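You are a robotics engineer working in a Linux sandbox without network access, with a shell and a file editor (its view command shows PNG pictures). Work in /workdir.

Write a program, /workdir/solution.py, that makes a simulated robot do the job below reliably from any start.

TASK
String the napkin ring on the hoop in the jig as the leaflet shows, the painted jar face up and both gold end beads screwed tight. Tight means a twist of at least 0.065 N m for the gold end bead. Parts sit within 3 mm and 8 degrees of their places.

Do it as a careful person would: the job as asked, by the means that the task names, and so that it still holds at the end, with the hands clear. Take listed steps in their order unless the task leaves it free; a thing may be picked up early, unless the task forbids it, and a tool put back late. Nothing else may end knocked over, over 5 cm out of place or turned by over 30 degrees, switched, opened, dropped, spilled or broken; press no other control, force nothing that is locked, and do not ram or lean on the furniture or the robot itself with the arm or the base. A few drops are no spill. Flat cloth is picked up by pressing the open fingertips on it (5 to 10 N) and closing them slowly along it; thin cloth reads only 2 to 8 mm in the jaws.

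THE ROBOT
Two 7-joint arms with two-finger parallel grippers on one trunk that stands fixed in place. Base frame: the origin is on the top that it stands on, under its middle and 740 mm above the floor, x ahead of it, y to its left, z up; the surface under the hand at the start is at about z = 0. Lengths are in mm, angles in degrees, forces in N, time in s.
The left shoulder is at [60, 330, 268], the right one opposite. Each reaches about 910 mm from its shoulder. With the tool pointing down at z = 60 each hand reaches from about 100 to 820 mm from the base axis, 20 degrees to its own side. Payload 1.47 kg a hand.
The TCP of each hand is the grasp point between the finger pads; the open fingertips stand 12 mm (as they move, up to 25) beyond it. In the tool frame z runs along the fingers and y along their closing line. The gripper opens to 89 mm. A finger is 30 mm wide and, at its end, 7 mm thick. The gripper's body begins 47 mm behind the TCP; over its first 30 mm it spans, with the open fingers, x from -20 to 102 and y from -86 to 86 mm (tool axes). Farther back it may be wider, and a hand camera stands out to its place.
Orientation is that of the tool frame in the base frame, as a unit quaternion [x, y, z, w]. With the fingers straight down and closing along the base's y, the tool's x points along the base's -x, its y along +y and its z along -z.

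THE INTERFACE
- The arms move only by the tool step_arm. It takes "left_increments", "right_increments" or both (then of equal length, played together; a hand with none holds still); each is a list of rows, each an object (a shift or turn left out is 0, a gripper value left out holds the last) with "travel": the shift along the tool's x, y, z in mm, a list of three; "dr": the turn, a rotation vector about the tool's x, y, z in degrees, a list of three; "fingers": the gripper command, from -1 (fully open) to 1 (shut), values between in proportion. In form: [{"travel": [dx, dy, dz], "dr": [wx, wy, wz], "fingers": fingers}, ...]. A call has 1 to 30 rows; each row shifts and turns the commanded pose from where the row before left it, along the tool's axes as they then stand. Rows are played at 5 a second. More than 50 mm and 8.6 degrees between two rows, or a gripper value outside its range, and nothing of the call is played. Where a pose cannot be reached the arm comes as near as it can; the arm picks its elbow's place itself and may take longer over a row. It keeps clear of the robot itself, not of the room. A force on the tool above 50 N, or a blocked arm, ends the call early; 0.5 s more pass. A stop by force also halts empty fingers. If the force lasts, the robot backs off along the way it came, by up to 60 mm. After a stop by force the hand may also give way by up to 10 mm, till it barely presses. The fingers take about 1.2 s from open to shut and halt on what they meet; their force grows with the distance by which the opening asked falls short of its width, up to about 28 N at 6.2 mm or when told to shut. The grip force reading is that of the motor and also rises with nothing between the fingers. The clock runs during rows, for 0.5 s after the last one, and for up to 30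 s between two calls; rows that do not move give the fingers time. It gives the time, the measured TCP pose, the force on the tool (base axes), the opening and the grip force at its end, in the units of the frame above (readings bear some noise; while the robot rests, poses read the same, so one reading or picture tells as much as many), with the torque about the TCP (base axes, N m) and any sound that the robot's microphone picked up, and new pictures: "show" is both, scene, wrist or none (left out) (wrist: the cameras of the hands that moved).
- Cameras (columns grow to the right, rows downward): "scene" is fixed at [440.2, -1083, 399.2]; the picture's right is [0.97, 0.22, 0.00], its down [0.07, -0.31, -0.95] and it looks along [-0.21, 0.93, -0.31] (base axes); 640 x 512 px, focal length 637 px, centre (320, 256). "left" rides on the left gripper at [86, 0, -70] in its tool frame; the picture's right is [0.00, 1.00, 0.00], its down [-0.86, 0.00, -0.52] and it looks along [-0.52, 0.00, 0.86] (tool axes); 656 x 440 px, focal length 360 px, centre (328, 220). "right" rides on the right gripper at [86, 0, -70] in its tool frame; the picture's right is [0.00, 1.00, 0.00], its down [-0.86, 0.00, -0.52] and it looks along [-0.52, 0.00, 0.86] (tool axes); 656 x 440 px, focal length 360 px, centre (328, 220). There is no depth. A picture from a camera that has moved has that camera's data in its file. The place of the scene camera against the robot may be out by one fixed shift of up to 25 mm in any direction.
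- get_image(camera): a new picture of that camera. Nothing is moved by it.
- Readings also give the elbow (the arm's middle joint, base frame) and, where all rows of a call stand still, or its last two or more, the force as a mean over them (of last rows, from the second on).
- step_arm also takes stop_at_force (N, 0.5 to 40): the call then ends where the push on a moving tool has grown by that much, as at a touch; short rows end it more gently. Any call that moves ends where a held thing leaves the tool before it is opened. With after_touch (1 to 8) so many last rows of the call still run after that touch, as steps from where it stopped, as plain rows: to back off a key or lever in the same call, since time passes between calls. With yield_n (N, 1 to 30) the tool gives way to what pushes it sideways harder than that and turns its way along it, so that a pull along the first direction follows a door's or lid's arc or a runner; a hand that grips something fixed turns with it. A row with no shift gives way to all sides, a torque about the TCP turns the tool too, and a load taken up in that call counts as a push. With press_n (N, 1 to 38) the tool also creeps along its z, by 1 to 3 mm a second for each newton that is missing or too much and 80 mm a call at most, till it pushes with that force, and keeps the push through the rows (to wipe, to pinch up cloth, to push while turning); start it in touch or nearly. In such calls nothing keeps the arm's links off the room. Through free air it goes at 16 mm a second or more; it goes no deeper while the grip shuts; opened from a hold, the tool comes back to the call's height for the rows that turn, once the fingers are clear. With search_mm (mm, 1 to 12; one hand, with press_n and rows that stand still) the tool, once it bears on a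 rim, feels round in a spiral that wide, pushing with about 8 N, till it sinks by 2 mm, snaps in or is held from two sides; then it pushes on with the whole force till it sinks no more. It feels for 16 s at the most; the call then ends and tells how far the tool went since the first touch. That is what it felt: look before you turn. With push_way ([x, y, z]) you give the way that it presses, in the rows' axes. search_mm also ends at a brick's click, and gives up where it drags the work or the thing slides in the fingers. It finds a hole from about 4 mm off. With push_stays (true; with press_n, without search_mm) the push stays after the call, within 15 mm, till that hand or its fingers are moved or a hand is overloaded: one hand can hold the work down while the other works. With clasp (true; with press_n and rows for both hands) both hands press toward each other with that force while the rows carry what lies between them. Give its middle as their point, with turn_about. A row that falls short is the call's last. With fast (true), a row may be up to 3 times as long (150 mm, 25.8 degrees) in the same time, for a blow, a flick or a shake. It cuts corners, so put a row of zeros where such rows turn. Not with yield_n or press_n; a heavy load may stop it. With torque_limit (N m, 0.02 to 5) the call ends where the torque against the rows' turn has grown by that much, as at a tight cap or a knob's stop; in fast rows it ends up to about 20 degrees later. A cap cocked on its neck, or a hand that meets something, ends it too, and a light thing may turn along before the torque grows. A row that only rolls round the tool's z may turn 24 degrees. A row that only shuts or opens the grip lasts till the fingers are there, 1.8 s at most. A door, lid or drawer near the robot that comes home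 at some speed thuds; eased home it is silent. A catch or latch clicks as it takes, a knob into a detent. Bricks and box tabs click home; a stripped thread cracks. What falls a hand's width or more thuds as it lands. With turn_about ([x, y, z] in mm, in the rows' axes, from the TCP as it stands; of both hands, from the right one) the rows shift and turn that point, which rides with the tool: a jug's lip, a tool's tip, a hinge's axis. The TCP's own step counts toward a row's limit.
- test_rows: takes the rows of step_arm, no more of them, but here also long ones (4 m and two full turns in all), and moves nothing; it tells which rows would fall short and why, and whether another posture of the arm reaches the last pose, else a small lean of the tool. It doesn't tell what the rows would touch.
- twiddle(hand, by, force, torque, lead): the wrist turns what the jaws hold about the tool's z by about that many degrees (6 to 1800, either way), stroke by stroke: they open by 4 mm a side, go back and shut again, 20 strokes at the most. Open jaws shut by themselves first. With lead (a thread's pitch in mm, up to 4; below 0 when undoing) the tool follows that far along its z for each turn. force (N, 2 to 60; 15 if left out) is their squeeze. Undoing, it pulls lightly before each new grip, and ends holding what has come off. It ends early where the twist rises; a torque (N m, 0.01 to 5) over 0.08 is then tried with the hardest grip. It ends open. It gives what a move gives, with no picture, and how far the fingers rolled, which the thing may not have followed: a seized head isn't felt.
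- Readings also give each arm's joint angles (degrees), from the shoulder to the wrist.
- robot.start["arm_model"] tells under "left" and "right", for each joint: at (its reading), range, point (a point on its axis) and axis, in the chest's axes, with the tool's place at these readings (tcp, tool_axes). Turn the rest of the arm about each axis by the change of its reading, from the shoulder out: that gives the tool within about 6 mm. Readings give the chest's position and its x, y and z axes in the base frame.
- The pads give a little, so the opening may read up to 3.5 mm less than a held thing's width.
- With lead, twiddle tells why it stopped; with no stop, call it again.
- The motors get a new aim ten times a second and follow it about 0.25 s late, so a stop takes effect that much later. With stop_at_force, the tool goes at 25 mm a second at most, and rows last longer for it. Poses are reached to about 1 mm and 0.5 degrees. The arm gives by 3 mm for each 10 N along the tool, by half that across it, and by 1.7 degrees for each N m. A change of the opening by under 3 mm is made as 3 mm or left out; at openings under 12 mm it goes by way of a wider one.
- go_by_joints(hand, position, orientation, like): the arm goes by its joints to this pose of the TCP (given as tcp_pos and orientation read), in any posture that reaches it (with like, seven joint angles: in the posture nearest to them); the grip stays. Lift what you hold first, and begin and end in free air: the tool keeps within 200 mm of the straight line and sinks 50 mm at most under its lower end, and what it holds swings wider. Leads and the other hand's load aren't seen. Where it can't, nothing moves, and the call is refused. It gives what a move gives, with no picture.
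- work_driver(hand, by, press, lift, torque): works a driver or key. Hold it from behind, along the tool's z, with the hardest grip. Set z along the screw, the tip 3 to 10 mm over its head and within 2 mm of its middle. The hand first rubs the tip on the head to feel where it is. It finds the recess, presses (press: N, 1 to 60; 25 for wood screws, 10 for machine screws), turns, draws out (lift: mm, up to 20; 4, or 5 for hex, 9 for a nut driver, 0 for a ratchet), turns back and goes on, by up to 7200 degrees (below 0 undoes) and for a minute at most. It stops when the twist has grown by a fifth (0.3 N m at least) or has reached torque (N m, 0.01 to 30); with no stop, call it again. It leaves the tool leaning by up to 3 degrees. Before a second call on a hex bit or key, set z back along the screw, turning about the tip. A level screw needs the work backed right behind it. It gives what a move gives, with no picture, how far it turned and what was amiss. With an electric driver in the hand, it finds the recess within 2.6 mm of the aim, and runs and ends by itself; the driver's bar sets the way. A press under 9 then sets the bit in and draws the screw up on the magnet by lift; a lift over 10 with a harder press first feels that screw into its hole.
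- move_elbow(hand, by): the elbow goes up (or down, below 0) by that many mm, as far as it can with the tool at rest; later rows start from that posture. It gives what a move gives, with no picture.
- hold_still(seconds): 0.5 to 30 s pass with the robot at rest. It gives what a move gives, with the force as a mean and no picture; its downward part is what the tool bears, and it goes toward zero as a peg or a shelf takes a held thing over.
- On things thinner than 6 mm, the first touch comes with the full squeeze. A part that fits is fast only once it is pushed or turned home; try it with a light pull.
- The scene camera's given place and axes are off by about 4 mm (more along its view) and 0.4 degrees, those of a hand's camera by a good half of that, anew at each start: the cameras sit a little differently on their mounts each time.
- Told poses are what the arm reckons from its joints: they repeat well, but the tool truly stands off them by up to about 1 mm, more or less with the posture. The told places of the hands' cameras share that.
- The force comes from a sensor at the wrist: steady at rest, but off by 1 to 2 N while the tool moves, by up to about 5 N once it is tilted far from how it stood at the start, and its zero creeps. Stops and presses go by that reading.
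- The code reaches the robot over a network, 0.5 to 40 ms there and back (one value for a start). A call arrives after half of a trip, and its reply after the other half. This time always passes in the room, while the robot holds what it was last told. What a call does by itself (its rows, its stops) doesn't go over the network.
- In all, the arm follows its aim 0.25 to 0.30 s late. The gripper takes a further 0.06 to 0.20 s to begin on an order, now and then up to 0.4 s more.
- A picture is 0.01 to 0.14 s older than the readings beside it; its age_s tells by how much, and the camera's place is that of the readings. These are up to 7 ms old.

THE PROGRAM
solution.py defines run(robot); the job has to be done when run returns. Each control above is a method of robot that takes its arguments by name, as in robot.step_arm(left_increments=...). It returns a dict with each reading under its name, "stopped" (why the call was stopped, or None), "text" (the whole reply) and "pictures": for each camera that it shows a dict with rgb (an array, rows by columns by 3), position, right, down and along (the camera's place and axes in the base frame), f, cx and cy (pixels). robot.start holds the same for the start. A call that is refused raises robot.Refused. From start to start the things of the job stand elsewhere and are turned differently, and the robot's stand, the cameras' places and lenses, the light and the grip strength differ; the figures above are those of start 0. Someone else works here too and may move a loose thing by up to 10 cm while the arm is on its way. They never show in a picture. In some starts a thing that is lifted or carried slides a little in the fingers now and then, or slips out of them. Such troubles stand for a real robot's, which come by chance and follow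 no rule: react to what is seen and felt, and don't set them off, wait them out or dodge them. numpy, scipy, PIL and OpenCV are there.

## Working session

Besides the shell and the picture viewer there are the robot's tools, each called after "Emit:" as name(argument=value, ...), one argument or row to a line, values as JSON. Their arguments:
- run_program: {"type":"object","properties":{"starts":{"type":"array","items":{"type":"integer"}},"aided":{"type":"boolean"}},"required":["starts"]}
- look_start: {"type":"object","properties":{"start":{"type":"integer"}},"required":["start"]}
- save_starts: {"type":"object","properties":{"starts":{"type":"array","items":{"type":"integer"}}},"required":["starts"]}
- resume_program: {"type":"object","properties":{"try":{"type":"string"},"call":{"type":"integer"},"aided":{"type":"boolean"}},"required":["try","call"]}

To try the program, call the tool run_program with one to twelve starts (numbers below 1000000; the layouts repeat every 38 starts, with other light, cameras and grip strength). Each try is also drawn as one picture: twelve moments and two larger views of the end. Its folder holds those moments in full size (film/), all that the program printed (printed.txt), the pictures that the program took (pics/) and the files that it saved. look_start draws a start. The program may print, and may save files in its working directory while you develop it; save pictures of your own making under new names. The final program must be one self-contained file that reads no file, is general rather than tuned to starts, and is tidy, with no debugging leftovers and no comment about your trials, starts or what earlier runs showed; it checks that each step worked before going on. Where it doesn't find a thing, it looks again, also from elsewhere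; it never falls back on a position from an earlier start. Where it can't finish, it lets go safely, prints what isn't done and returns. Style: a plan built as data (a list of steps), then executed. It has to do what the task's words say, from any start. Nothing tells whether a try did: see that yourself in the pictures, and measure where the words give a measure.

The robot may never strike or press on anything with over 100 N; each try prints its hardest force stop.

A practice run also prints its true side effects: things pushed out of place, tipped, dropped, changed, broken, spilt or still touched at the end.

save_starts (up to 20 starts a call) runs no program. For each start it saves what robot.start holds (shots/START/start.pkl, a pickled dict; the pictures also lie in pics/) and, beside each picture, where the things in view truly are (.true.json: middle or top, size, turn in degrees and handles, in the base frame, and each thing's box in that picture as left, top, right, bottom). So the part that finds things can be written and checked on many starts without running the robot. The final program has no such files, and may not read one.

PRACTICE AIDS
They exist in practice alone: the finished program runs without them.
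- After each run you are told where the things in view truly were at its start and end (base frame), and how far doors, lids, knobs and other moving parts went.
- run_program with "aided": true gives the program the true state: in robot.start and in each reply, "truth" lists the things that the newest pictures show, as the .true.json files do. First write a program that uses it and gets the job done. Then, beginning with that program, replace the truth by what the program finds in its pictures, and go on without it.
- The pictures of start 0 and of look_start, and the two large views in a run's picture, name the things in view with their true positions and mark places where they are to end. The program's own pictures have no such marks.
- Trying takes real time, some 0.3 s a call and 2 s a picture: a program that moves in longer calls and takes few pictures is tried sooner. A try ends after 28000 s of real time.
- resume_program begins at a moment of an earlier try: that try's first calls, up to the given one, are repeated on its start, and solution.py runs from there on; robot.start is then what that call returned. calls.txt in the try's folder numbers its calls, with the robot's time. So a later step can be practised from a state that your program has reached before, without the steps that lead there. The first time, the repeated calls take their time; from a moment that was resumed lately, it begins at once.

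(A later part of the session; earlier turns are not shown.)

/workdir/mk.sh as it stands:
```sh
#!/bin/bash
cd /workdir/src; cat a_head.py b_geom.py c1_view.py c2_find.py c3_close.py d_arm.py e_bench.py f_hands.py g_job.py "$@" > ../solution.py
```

```bash
cd /workdir && ./mk.sh && awk 'length>120' solution.py; python -c "import solution"; diff /tmp/final_b.py solution.py; cp solution.py /tmp/final_c.py; rm -rf /tmp/src_v8; cp -r src /tmp/src_v8
```

```text
718a719,727
> def jar_scores(views, places):
>     """How well the views show the painted jar at places of the medallion: with its lid along y, and the other way."""
>     (points, weights), (at, axes) = painting(), placed(places)
>     face = at[:, None] + points @ np.swapaxes(axes, 1, 2)
>     inks = [np.tanh(3 * (view.tones[..., 2] - view.tones[..., 1] + 0.15)) for view in views]
>     shown = np.mean([np.nan_to_num(view.at_points(face, ink)) for view, ink in zip(views, inks)], 0)
>     return shown @ weights / (2 * shown.std(1, keepdims=True) + 0.15)
> 
> 
722,723c731
<     (points, weights), chance = painting(), np.random.default_rng(0)
<     inks = [np.tanh(3 * (view.tones[..., 2] - view.tones[..., 1] + 0.15)) for view in views]
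---
>     chance = np.random.default_rng(0)
726,729c734
<         at, axes = placed(places)
<         face = at[:, None] + points @ np.swapaxes(axes, 1, 2)
<         shown = np.mean([np.nan_to_num(view.at_points(face, ink)) for view, ink in zip(views, inks)], 0)
<         scores = (shown @ weights).max(1) / (2 * shown.std(1) + 0.15)
---
>         scores = jar_scores(views, places).max(1)
1083c1088,1089
<     """A loose part. hole is the way that a bead's hole opens, once it has been inspected."""
---
>     """A loose part. Once it has been inspected, hole is the way that a bead's hole opens, and the medallion's
>     yaw turns the y axis to its jar's lid."""
1170a1177
>             jig.yaw += 180 * (jig.local(stand.at)[1] < 0)  # its y points to the leaflet, as the jar's lid is to
1299c1306
<         medallion.at, medallion.yaw = x[:3], x[5]
---
>         medallion.at, medallion.yaw = x[:3], x[5] + 180 * np.argmax(jar_scores(views, x[None]))
1403,1405c1410,1413
<     def medallion_holds(self, part):
<         """Holds for the medallion, with their costs: those that take it to the hoop, then those that only lift it."""
<         depth = min(10.0, part.at[2] - 8 * (part.at[2] > 9) - 0.8)
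---
>     def medallion_holds(self, part, moves):
>         """Holds for the medallion, with their costs: those that take it to the hoop with the jar's lid toward the
>         leaflet, then those that only lift it, square or askew, which cost more with each move that it has had."""
>         depth = 10.0 if part.at[2] > 17 else THICKNESS + 1.2  # off its stand, the tips close along what it lies on
1407,1409c1415,1417
<         for arm, side, flip in itertools.product(self.arms, (0, 180), (0, 180)):
<             goal = tool_axes(part.yaw + wrap(self.jig.yaw - part.yaw, 180) + side + flip)
<             options.append((self.post_effort(arm, goal, "medallion", [0, 1]) + flip / 60,
---
>         for arm, side in itertools.product(self.arms, (0, 180)):
>             goal = tool_axes(self.jig.yaw + side)
>             options.append((self.post_effort(arm, goal, "medallion", [0, 1]),
1411,1412c1419,1421
<         least = min(cost for cost, _ in options)
<         return options + [(least + 7, Hold(part, hold.arm, hold.R, at)) for _, hold in options[::2]]
---
>         lifting = min(cost for cost, _ in options) + 7 + 5 * moves
>         return options + [(lifting + abs(skew) / 3, Hold(part, hold.arm, turn("z", skew) @ hold.R, at))
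>                           for _, hold in options for skew in (0, -35, 35)]
1528c1537
<             for _ in range(6):
---
>             for moves in range(6):
1530c1539
<                 options = self.medallion_holds(part) if kind == "medallion" else self.bead_holds(part, post)
---
>                 options = self.medallion_holds(part, moves) if kind == "medallion" else self.bead_holds(part, post)
1644c1653
<         """Brings the medallion down both posts, turned no more than it has to be."""
---
>         """Brings the medallion down both posts, the way round that the leaflet shows from above."""
```

Emit:
run_program(
  starts=[1151,1165,1176,1177,1163,1169,1170,1144,1140,1161,1156,1142],
  aided=false,
)

```text
start 1151: the program ran to its end; ended at 1467 s after 859 calls; force stops 0; side effects: none; picture: runs/046_start1151/film.png
truly, at the start (base frame, mm): white bead middle [108.0, -164.0, 16.0], turned 59.0 degrees; blue bead middle [32.0, -203.0, 8.0], turned -57.0 degrees; blue bead middle [87.0, 4.0, 8.0], turned -74.0 degrees; white bead middle [194.0, -166.0, 22.0], turned -34.0 degrees; jar medallion middle [405.0, -373.0, 22.0], turned -63.0 degrees; gold end bead middle [249.0, -447.0, 6.0], turned 87.0 degrees; gold end bead middle [284.0, -406.0, 6.0], turned -47.0 degrees; napkin ring leaflet middle [439.0, -65.0, 133.0], turned -28.0 degrees; pink bead middle [152.0, -138.0, 22.0], turned -34.0 degrees; brass hoop middle [237.0, -279.0, 46.0], turned -45.0 degrees; pink bead middle [164.0, -209.0, 22.0], turned -34.0 degrees; bead board middle [138.0, -160.0, 12.0], turned -34.0 degrees; medallion board middle [380.0, -385.0, 10.0], turned -63.0 degrees
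truly, at the end (base frame, mm): white bead middle [261.0, -305.0, 62.0], turned 91.0 degrees; blue bead middle [213.0, -256.0, 46.0], turned -137.0 degrees; blue bead middle [263.0, -304.0, 46.0], turned 5.0 degrees; white bead middle [212.0, -256.0, 63.0], turned -58.0 degrees; jar medallion middle [236.0, -280.0, 73.0], turned -45.0 degrees; gold end bead middle [212.0, -255.0, 81.0], turned 13.0 degrees; gold end bead middle [262.0, -304.0, 81.0], turned -17.0 degrees
set the gold end beads out clear of the hoop: there is no clear way for the arm
set the gold end beads out clear of the hoop: there is no clear way for the arm
thread a blue bead on the second post: there is no clear way for the arm
lay the medallion over both posts: the medallion has slid in the fingers
lay the medallion over both posts: the medallion has slid in the fingers
The napkin ring is strung and both end beads are tight.

start 1165: the program ran to its end; ended at 1284 s after 765 calls; force stops 0; side effects: none; picture: runs/046_start1165/film.png
truly, at the start (base frame, mm): white bead middle [125.0, -203.0, 8.0], turned -45.0 degrees; blue bead middle [147.0, -250.0, 8.0], turned -114.0 degrees; blue bead middle [124.0, -46.0, 8.0], turned -66.0 degrees; white bead middle [223.0, -199.0, 8.0], turned 134.0 degrees; jar medallion middle [339.0, -398.0, 22.0], turned -52.0 degrees; gold end bead middle [204.0, -309.0, 6.0], turned 48.0 degrees; gold end bead middle [440.0, -482.0, 6.0], turned 19.0 degrees; napkin ring leaflet middle [490.0, -162.0, 133.0], turned -34.0 degrees; medallion board middle [318.0, -414.0, 10.0], turned -52.0 degrees; brass hoop middle [237.0, -279.0, 46.0], turned -45.0 degrees; pink bead middle [74.0, -134.0, 22.0], turned -51.0 degrees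; bead board middle [54.0, -151.0, 12.0], turned -51.0 degrees; pink bead middle [64.0, -206.0, 22.0], turned -51.0 degrees
truly, at the end (base frame, mm): white bead middle [262.0, -305.0, 63.0], turned -43.0 degrees; blue bead middle [261.0, -305.0, 46.0], turned 167.0 degrees; blue bead middle [213.0, -255.0, 46.0], turned -47.0 degrees; white bead middle [212.0, -256.0, 63.0], turned 87.0 degrees; jar medallion middle [237.0, -280.0, 73.0], turned -45.0 degrees; gold end bead middle [262.0, -304.0, 81.0], turned -121.0 degrees; gold end bead middle [212.0, -255.0, 81.0], turned -147.0 degrees
The napkin ring is strung and both end beads are tight.

start 1176: the program ran to its end; ended at 808 s after 498 calls; force stops 0; side effects: none; picture: runs/046_start1176/film.png
truly, at the start (base frame, mm): white bead middle [264.0, -185.0, 8.0], turned 157.0 degrees; blue bead middle [172.0, -218.0, 8.0], turned 33.0 degrees; blue bead middle [139.0, 6.0, 8.0], turned -27.0 degrees; white bead middle [351.0, -214.0, 8.0], turned 2.0 degrees; jar medallion middle [441.0, -325.0, 22.0], turned -62.0 degrees; gold end bead middle [303.0, -397.0, 6.0], turned 143.0 degrees; gold end bead middle [377.0, -466.0, 6.0], turned 89.0 degrees; napkin ring leaflet middle [408.0, -1.0, 133.0], turned -39.0 degrees; brass hoop middle [272.0, -244.0, 46.0], turned -45.0 degrees; medallion board middle [417.0, -338.0, 10.0], turned -62.0 degrees; pink bead middle [156.0, -84.0, 22.0], turned -45.0 degrees; pink bead middle [155.0, -156.0, 22.0], turned -45.0 degrees; bead board middle [138.0, -103.0, 12.0], turned -45.0 degrees
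truly, at the end (base frame, mm): white bead middle [296.0, -269.0, 63.0], turned -83.0 degrees; blue bead middle [296.0, -269.0, 46.0], turned -103.0 degrees; blue bead middle [248.0, -220.0, 46.0], turned -76.0 degrees; white bead middle [247.0, -220.0, 63.0], turned 179.0 degrees; jar medallion middle [271.0, -244.0, 73.0], turned -45.0 degrees; gold end bead middle [247.0, -219.0, 81.0], turned 171.0 degrees; gold end bead middle [297.0, -269.0, 81.0], turned 92.0 degrees
The napkin ring is strung and both end beads are tight.

start 1177: the program ran to its end; ended at 965 s after 576 calls; force stops 0; side effects: none; picture: runs/046_start1177/film.png
truly, at the start (base frame, mm): white bead middle [115.0, -226.0, 8.0], turned -36.0 degrees; blue bead middle [62.0, -164.0, 8.0], turned 37.0 degrees; blue bead middle [101.0, 43.0, 8.0], turned 32.0 degrees; white bead middle [346.0, -322.0, 8.0], turned 121.0 degrees; jar medallion middle [419.0, -384.0, 22.0], turned -33.0 degrees; gold end bead middle [307.0, -425.0, 6.0], turned -70.0 degrees; gold end bead middle [496.0, -336.0, 6.0], turned -10.0 degrees; napkin ring leaflet middle [496.0, -64.0, 133.0], turned -34.0 degrees; brass hoop middle [272.0, -244.0, 46.0], turned -45.0 degrees; pink bead middle [156.0, -84.0, 22.0], turned -45.0 degrees; medallion board middle [405.0, -407.0, 10.0], turned -33.0 degrees; pink bead middle [155.0, -156.0, 22.0], turned -45.0 degrees; bead board middle [138.0, -103.0, 12.0], turned -45.0 degrees
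truly, at the end (base frame, mm): white bead middle [296.0, -269.0, 63.0], turned -68.0 degrees; blue bead middle [297.0, -269.0, 46.0], turned -143.0 degrees; blue bead middle [248.0, -219.0, 46.0], turned 126.0 degrees; white bead middle [248.0, -220.0, 63.0], turned 118.0 degrees; jar medallion middle [272.0, -245.0, 73.0], turned -44.0 degrees; gold end bead middle [247.0, -219.0, 81.0], turned -52.0 degrees; gold end bead middle [297.0, -269.0, 81.0], turned -16.0 degrees
The napkin ring is strung and both end beads are tight.

start 1163: the program ran to its end; ended at 889 s after 533 calls; force stops 0; side effects: none; picture: runs/046_start1163/film.png
truly, at the start (base frame, mm): white bead middle [737.0, 246.0, 22.0], turned -167.0 degrees; blue bead middle [770.0, 180.0, 16.0], turned -77.0 degrees; blue bead middle [822.0, -36.0, 8.0], turned 140.0 degrees; white bead middle [635.0, -7.0, 8.0], turned -155.0 degrees; jar medallion middle [324.0, 106.0, 22.0], turned -157.0 degrees; gold end bead middle [418.0, 44.0, 6.0], turned 100.0 degrees; gold end bead middle [271.0, -6.0, 6.0], turned 114.0 degrees; napkin ring leaflet middle [572.0, -225.0, 133.0], turned -164.0 degrees; brass hoop middle [535.0, 80.0, 46.0], turned 180.0 degrees; medallion board middle [313.0, 130.0, 10.0], turned -157.0 degrees
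truly, at the end (base frame, mm): white bead middle [500.0, 80.0, 63.0], turned 129.0 degrees; blue bead middle [570.0, 80.0, 46.0], turned -138.0 degrees; blue bead middle [500.0, 80.0, 46.0], turned 110.0 degrees; white bead middle [570.0, 80.0, 63.0], turned -79.0 degrees; jar medallion middle [534.0, 81.0, 73.0], turned -180.0 degrees; gold end bead middle [570.0, 80.0, 81.0], turned 95.0 degrees; gold end bead middle [500.0, 80.0, 81.0], turned 167.0 degrees
The napkin ring is strung and both end beads are tight.

start 1169: the program ran to its end; ended at 877 s after 518 calls; force stops 0; side effects: none; picture: runs/046_start1169/film.png
truly, at the start (base frame, mm): white bead middle [681.0, 216.0, 8.0], turned -90.0 degrees; blue bead middle [632.0, 205.0, 22.0], turned 149.0 degrees; blue bead middle [804.0, -8.0, 8.0], turned -42.0 degrees; white bead middle [528.0, -35.0, 8.0], turned -143.0 degrees; jar medallion middle [434.0, 173.0, 22.0], turned -164.0 degrees; gold end bead middle [360.0, -34.0, 6.0], turned 7.0 degrees; gold end bead middle [264.0, 133.0, 6.0], turned -163.0 degrees; medallion board middle [427.0, 199.0, 10.0], turned -164.0 degrees; pink bead middle [589.0, 230.0, 22.0], turned 149.0 degrees; brass hoop middle [535.0, 80.0, 46.0], turned 180.0 degrees; pink bead middle [605.0, 160.0, 22.0], turned 149.0 degrees; napkin ring leaflet middle [619.0, -169.0, 133.0], turned -179.0 degrees; bead board middle [618.0, 182.0, 12.0], turned 149.0 degrees
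truly, at the end (base frame, mm): white bead middle [570.0, 81.0, 63.0], turned -97.0 degrees; blue bead middle [570.0, 81.0, 46.0], turned 167.0 degrees; white bead middle [500.0, 80.0, 63.0], turned -144.0 degrees; jar medallion middle [534.0, 81.0, 73.0], turned -180.0 degrees; gold end bead middle [500.0, 80.0, 81.0], turned 71.0 degrees; gold end bead middle [570.0, 80.0, 81.0], turned -99.0 degrees
The napkin ring is strung and both end beads are tight.

start 1170: the program ran to its end; ended at 960 s after 571 calls; force stops 0; side effects: none; picture: runs/046_start1170/film.png
truly, at the start (base frame, mm): white bead middle [68.0, -199.0, 8.0], turned 159.0 degrees; blue bead middle [162.0, -308.0, 8.0], turned 3.0 degrees; blue bead middle [88.0, -18.0, 8.0], turned -153.0 degrees; white bead middle [377.0, -156.0, 8.0], turned -11.0 degrees; jar medallion middle [400.0, -342.0, 22.0], turned -69.0 degrees; gold end bead middle [481.0, -294.0, 6.0], turned -133.0 degrees; gold end bead middle [486.0, -407.0, 6.0], turned 23.0 degrees; napkin ring leaflet middle [520.0, -99.0, 133.0], turned -46.0 degrees; medallion board middle [375.0, -351.0, 10.0], turned -69.0 degrees; brass hoop middle [272.0, -244.0, 46.0], turned -45.0 degrees
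truly, at the end (base frame, mm): white bead middle [296.0, -269.0, 63.0], turned -113.0 degrees; blue bead middle [296.0, -268.0, 46.0], turned 132.0 degrees; jar medallion middle [272.0, -244.0, 73.0], turned -45.0 degrees; gold end bead middle [297.0, -269.0, 81.0], turned -124.0 degrees; gold end bead middle [247.0, -219.0, 81.0], turned 52.0 degrees
The napkin ring is strung and both end beads are tight.

start 1144: the program ran to its end; ended at 1026 s after 613 calls; force stops 0; side effects: none; picture: runs/046_start1144/film.png
truly, at the start (base frame, mm): white bead middle [244.0, 303.0, 22.0], turned -76.0 degrees; blue bead middle [256.0, 255.0, 22.0], turned -76.0 degrees; blue bead middle [294.0, 316.0, 22.0], turned -76.0 degrees; white bead middle [345.0, 208.0, 16.0], turned 66.0 degrees; jar medallion middle [135.0, -141.0, 22.0], turned -53.0 degrees; gold end bead middle [188.0, 34.0, 6.0], turned -131.0 degrees; gold end bead middle [321.0, -61.0, 6.0], turned -154.0 degrees; napkin ring leaflet middle [512.0, 69.0, 133.0], turned -88.0 degrees; pink bead middle [307.0, 268.0, 22.0], turned -76.0 degrees; bead board middle [281.0, 261.0, 12.0], turned -76.0 degrees; pink bead middle [269.0, 207.0, 22.0], turned -76.0 degrees; brass hoop middle [220.0, 35.0, 46.0], turned -90.0 degrees
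truly, at the end (base frame, mm): blue bead middle [219.0, 0.0, 46.0], turned -157.0 degrees; jar medallion middle [220.0, 36.0, 73.0], turned -90.0 degrees; gold end bead middle [220.0, 70.0, 81.0], turned -3.0 degrees; gold end bead middle [220.0, 0.0, 81.0], turned 101.0 degrees
set a gold end bead on the second post: the gold bead has slid too far in the fingers
The napkin ring is strung and both end beads are tight.

start 1140: the program ran to its end; ended at 1142 s after 679 calls; force stops 0; side effects: none; picture: runs/046_start1140/film.png
truly, at the start (base frame, mm): white bead middle [50.0, -98.0, 8.0], turned 110.0 degrees; blue bead middle [209.0, -228.0, 8.0], turned -172.0 degrees; blue bead middle [186.0, 23.0, 8.0], turned 86.0 degrees; white bead middle [434.0, -195.0, 8.0], turned 56.0 degrees; jar medallion middle [436.0, -409.0, 22.0], turned -65.0 degrees; gold end bead middle [383.0, -301.0, 6.0], turned -138.0 degrees; gold end bead middle [496.0, -490.0, 7.0], turned -141.0 degrees; napkin ring leaflet middle [578.0, -86.0, 133.0], turned -53.0 degrees; brass hoop middle [308.0, -209.0, 46.0], turned -45.0 degrees; pink bead middle [192.0, -49.0, 22.0], turned -45.0 degrees; pink bead middle [190.0, -121.0, 22.0], turned -45.0 degrees; medallion board middle [412.0, -420.0, 10.0], turned -65.0 degrees; bead board middle [173.0, -67.0, 12.0], turned -45.0 degrees
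truly, at the end (base frame, mm): white bead middle [332.0, -233.0, 63.0], turned -109.0 degrees; blue bead middle [284.0, -185.0, 46.0], turned 57.0 degrees; blue bead middle [333.0, -234.0, 46.0], turned 20.0 degrees; white bead middle [282.0, -185.0, 63.0], turned -22.0 degrees; jar medallion middle [308.0, -209.0, 73.0], turned -45.0 degrees; gold end bead middle [283.0, -184.0, 81.0], turned -98.0 degrees; gold end bead middle [333.0, -233.0, 81.0], turned 145.0 degrees
set a gold end bead on the first post: the gold part is no longer where it was
The napkin ring is strung and both end beads are tight.

start 1161: the simulator could not run this start; take another

start 1156: the program ran to its end; ended at 1100 s after 649 calls; force stops 0; side effects: none; picture: runs/046_start1156/film.png
truly, at the start (base frame, mm): white bead middle [477.0, 425.0, 8.0], turned 31.0 degrees; blue bead middle [348.0, 426.0, 22.0], turned -149.0 degrees; blue bead middle [507.0, 316.0, 8.0], turned 43.0 degrees; white bead middle [380.0, 248.0, 8.0], turned 84.0 degrees; jar medallion middle [128.0, 100.0, 22.0], turned -158.0 degrees; gold end bead middle [325.0, 287.0, 6.0], turned 26.0 degrees; gold end bead middle [191.0, 317.0, 6.0], turned 137.0 degrees; napkin ring leaflet middle [497.0, 69.0, 133.0], turned -133.0 degrees; pink bead middle [374.0, 381.0, 22.0], turned -149.0 degrees; pink bead middle [305.0, 401.0, 22.0], turned -149.0 degrees; bead board middle [361.0, 404.0, 12.0], turned -149.0 degrees; brass hoop middle [251.0, 223.0, 46.0], turned -135.0 degrees
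truly, at the end (base frame, mm): white bead middle [225.0, 198.0, 63.0], turned -44.0 degrees; blue bead middle [226.0, 198.0, 46.0], turned 101.0 degrees; blue bead middle [276.0, 247.0, 46.0], turned -90.0 degrees; white bead middle [276.0, 247.0, 63.0], turned -71.0 degrees; jar medallion middle [251.0, 222.0, 73.0], turned -135.0 degrees; gold end bead middle [276.0, 248.0, 81.0], turned 159.0 degrees; gold end bead middle [226.0, 198.0, 81.0], turned -119.0 degrees
The napkin ring is strung and both end beads are tight.

start 1142: the program ran to its end; ended at 790 s after 465 calls; force stops 0; side effects: none; picture: runs/046_start1142/film.png
truly, at the start (base frame, mm): white bead middle [270.0, -167.0, 22.0], turned 1.0 degrees; blue bead middle [320.0, -166.0, 22.0], turned 1.0 degrees; blue bead middle [206.0, 12.0, 8.0], turned -143.0 degrees; white bead middle [625.0, 52.0, 8.0], turned 2.0 degrees; jar medallion middle [551.0, -150.0, 22.0], turned 13.0 degrees; gold end bead middle [525.0, 13.0, 6.0], turned -110.0 degrees; gold end bead middle [530.0, -244.0, 14.0], turned 129.0 degrees; brass hoop middle [465.0, -80.0, 46.0], turned 0.0 degrees; pink bead middle [319.0, -114.0, 22.0], turned 1.0 degrees; napkin ring leaflet middle [560.0, 213.0, 133.0], turned 10.0 degrees; pink bead middle [370.0, -165.0, 22.0], turned 1.0 degrees; bead board middle [320.0, -140.0, 12.0], turned 1.0 degrees; medallion board middle [558.0, -176.0, 10.0], turned 13.0 degrees
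truly, at the end (base frame, mm): white bead middle [501.0, -79.0, 63.0], turned 167.0 degrees; blue bead middle [500.0, -80.0, 46.0], turned 137.0 degrees; blue bead middle [430.0, -79.0, 46.0], turned -43.0 degrees; jar medallion middle [466.0, -81.0, 73.0], turned 0.0 degrees; gold end bead middle [500.0, -80.0, 81.0], turned 3.0 degrees; gold end bead middle [430.0, -80.0, 81.0], turned 144.0 degrees
The napkin ring is strung and both end beads are tight.
```

```bash
cd /workdir && cmp solution.py /tmp/final_c.py && echo same; ls runs | grep '^046'; cat t_end.py; echo ----; cat t_end2.py; wc -l solution.py
```

```text
same
046_start1140
046_start1142
046_start1144
046_start1151
046_start1156
046_start1163
046_start1165
046_start1169
046_start1170
046_start1176
046_start1177
import sys,glob,cv2,numpy as np,json
run=sys.argv[1]; rows=[]
for d in sorted(glob.glob(f'runs/{run}_start*')):
    ps=sorted(glob.glob(d+'/pics/*.png'),key=lambda p:int(p.split('/')[-1].split('_')[0]))
    ims=[]
    for p in ps[-2:]:
        im=cv2.imread(p)[110:330,218:438].copy(); ims.append(im)
    im=np.hstack(ims); cv2.putText(im,d.split('start')[-1],(4,18),0,0.6,(0,255,255),2); rows.append(im)
while len(rows)%3: rows.append(rows[0]*0)
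cv2.imwrite('/tmp/end.png',np.vstack([np.hstack(rows[i:i+3]) for i in range(0,len(rows),3)]))
----
import sys,glob,cv2,numpy as np,json,re
run=sys.argv[1]; rows=[]
for d in sorted(glob.glob(f'runs/{run}_start*')):
    im=cv2.imread(d+'/film.png'); 
    p=sorted(glob.glob(d+'/film/11_*'))[0]; im=cv2.imread(p)
    print(d,im.shape)
    rows.append(cv2.resize(im,(440,352),interpolation=cv2.INTER_AREA)); cv2.putText(rows[-1],d.split('start')[-1],(4,18),0,0.6,(0,255,255),2)
while len(rows)%3: rows.append(rows[0]*0)
cv2.imwrite('/tmp/end2.png',np.vstack([np.hstack(rows[i:i+3]) for i in range(0,len(rows),3)]))
1796 solution.py
```

```bash
cd /workdir && python t_end.py 046 && python t_end2.py 046; for s in 1151 1169 1170 1144 1142; do echo "== $s"; cat runs/046_start$s/printed.txt | head -60; ls runs/046_start$s/pics/*.png | wc -l; done
```

```text
runs/046_start1140 (400, 640, 3)
runs/046_start1142 (400, 640, 3)
runs/046_start1144 (400, 640, 3)
runs/046_start1151 (400, 640, 3)
runs/046_start1156 (400, 640, 3)
runs/046_start1163 (400, 640, 3)
runs/046_start1165 (400, 640, 3)
runs/046_start1169 (400, 640, 3)
runs/046_start1170 (400, 640, 3)
runs/046_start1176 (400, 640, 3)
runs/046_start1177 (400, 640, 3)
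== 1151
set the gold end beads out clear of the hoop: there is no clear way for the arm
set the gold end beads out clear of the hoop: there is no clear way for the arm
thread a blue bead on the second post: there is no clear way for the arm
lay the medallion over both posts: the medallion has slid in the fingers
lay the medallion over both posts: the medallion has slid in the fingers
The napkin ring is strung and both end beads are tight.
138
== 1169
The napkin ring is strung and both end beads are tight.
97
== 1170
The napkin ring is strung and both end beads are tight.
100
== 1144
set a gold end bead on the second post: the gold bead has slid too far in the fingers
The napkin ring is strung and both end beads are tight.
112
== 1142
The napkin ring is strung and both end beads are tight.
91
```

View /tmp/end.png

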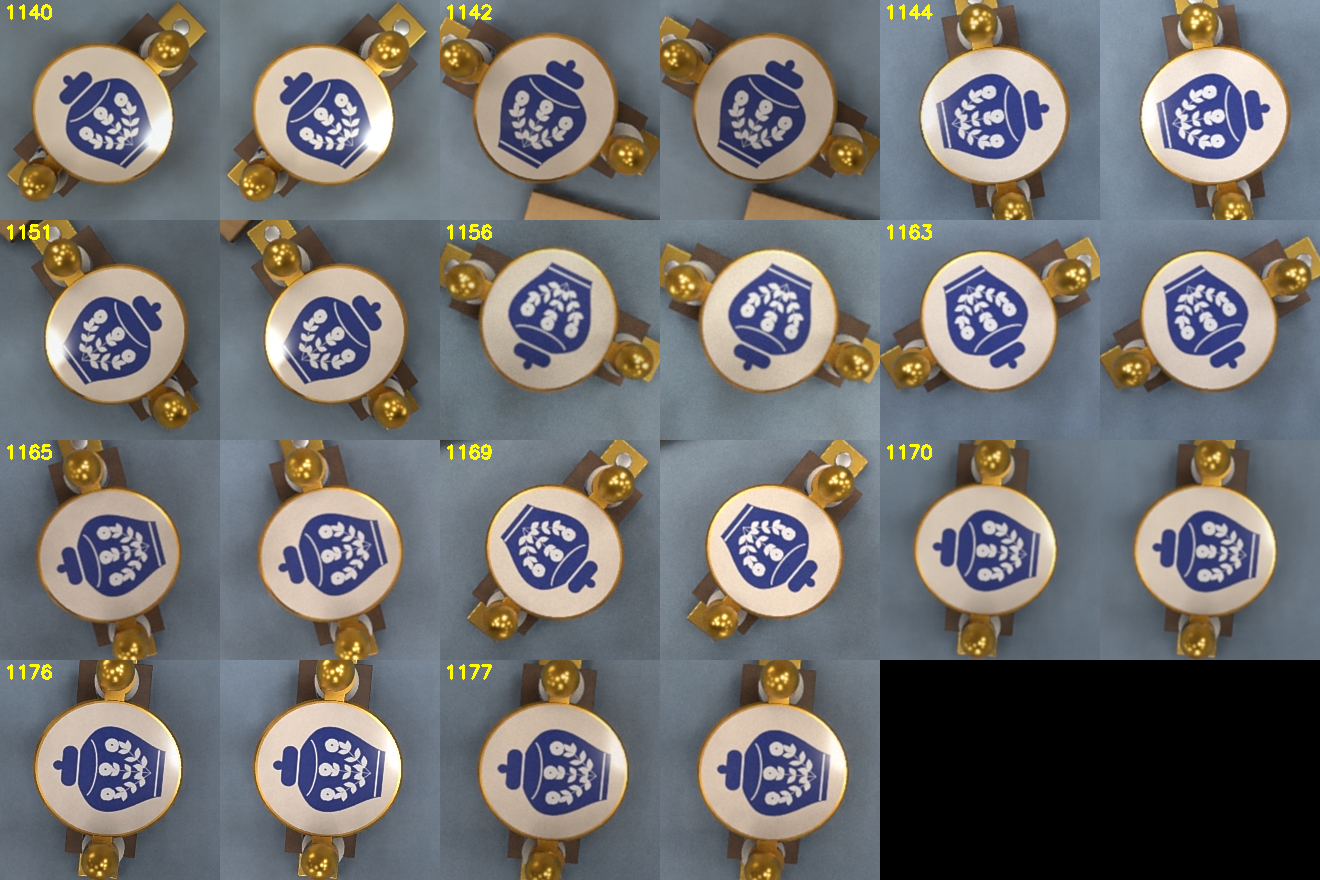

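View /tmp/end2.png

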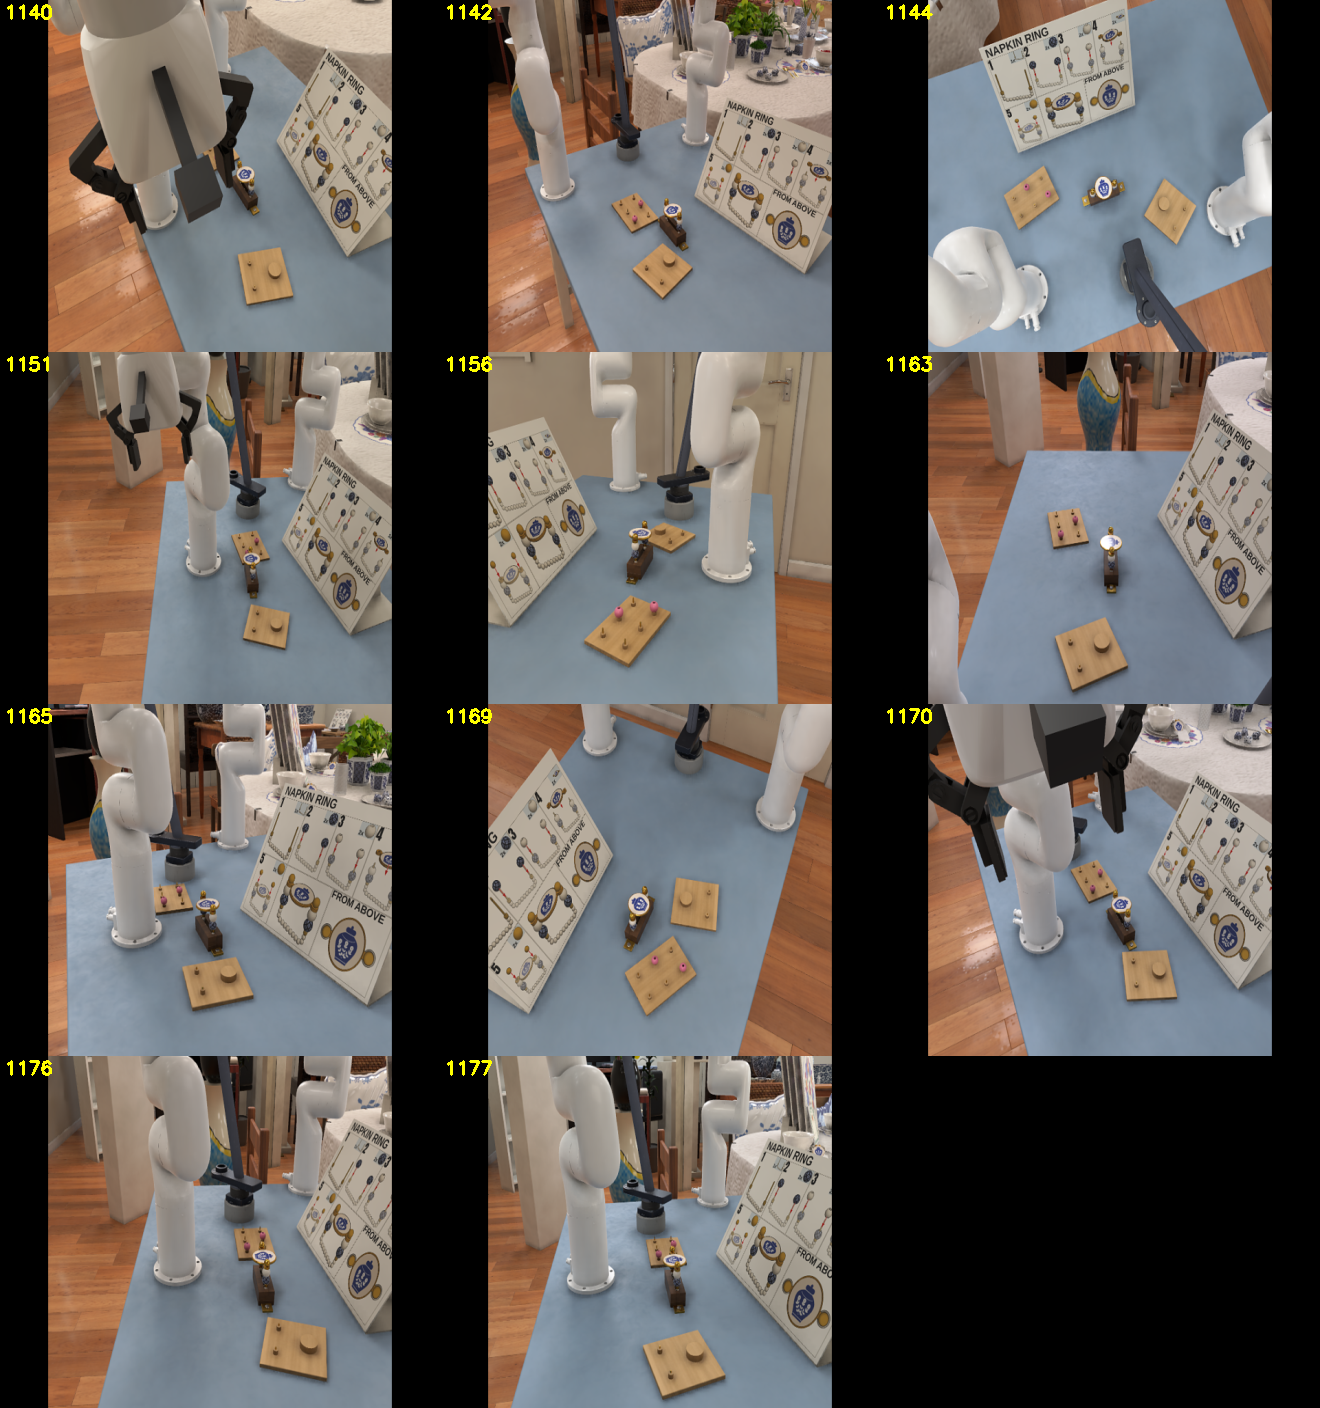

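```bash
cd /workdir && cat > /tmp/z.py <<'EOF'
import glob,cv2,numpy as np
def sheet(s,out,lo=0,hi=999,w=10):
    ps=sorted(glob.glob(f'runs/046_start{s}/pics/*.png'),key=lambda p:int(p.split('/')[-1].split('_')[0]))[lo:hi]
    ims=[]
    for i,p in enumerate(ps):
        im=cv2.resize(cv2.imread(p),(196,132),interpolation=cv2.INTER_AREA)
        cv2.putText(im,p.split('/')[-1][:-4],(2,12),0,0.4,(0,255,255),1); ims.append(im)
    while len(ims)%w: ims.append(ims[0]*0)
    cv2.imwrite(out,np.vstack([np.hstack(ims[i:i+w]) for i in range(0,len(ims),w)]))
sheet(1151,'/tmp/s1151.png',70,138,8)
sheet(1169,'/tmp/s1169.png',41,97,8)
EOF
python /tmp/z.py; ls runs/046_start1169 runs/046_start1169/film; grep -n "slid in the fingers" -B25 -A6 solution.py | sed -n 1,120p
```

```text
runs/046_start1169:
calls.txt
film
film.png
pics
printed.txt
solution.py

runs/046_start1169/film:
00_0s.png
01_34s.png
02_57s.png
03_108s.png
04_167s.png
05_209s.png
06_292s.png
07_363s.png
08_500s.png
09_692s.png
10_769s.png
11_877s.png
1640-            raise Trouble(f"the {kind} bead has slid too far in the fingers")
1641-        self.lower(tip, at)
1642-        if kind == "gold":
1643-            arm.swing(R @ turn("z", STROKE), pace=6, about=at * [1, 1, 0], torque_limit=TIGHT)
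1644-        self.let_go()
1645-        self.leave(arm)
1646-
1647-    def threaded(self, kind, post):
1648-        """Whether a bead shows in its seat."""
1649-        seat = np.r_[self.tips[post][:2], SEAT[kind]]
1650-        return spot_ball(self.views_of_post(*self.tried, kind, post), kind, seat, (3, 3, 3))[1] > 0.9
1651-
1652-    def mount(self):
1653-        """Brings the medallion down both posts, the way round that the leaflet shows from above."""
1654-        hold, = self.set_out("medallion", [0])
1655-        arm, R = hold.arm, hold.goal
1656-        self.take(hold)
1657-        tips = np.array([self.find_post(arm, R, "medallion", post) for post in (0, 1)])
1658-        if abs(norm(tips[1] - tips[0]) - 70) > 1.5:
1659-            raise Trouble("the posts don't show at their distance")
1660-        arm.glide(tips.mean(0) + HOVER * UP, pace=30)
1661-        self.check_hold()
1662-        p, R = arm.pose()
1663-        x, there = fit_medallion([arm.look()], np.r_[p + R @ hold.at, 0, 0, heading(R[:, 0])], (1, 1, 9, 7, 25, 50))
1664-        if not there or abs(x[4]) > 12 or abs(x[5] - heading(R[:, 0])) > 20:
1665:            raise Trouble("the medallion has slid in the fingers")
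1666-        at, axes = placed(x * [1, 1, 1, 0, 1, 1])
1667-        arm.swing(turn("z", x[5] + wrap(heading(tips[1] - tips[0]) - x[5], 180)) @ axes.T @ R)
1668-        self.lower(tips.mean(0), (at - p) @ R)
1669-        self.room.things["hoop"] = self.hoop(True)
1670-        self.let_go()
1671-        self.leave(arm)
```

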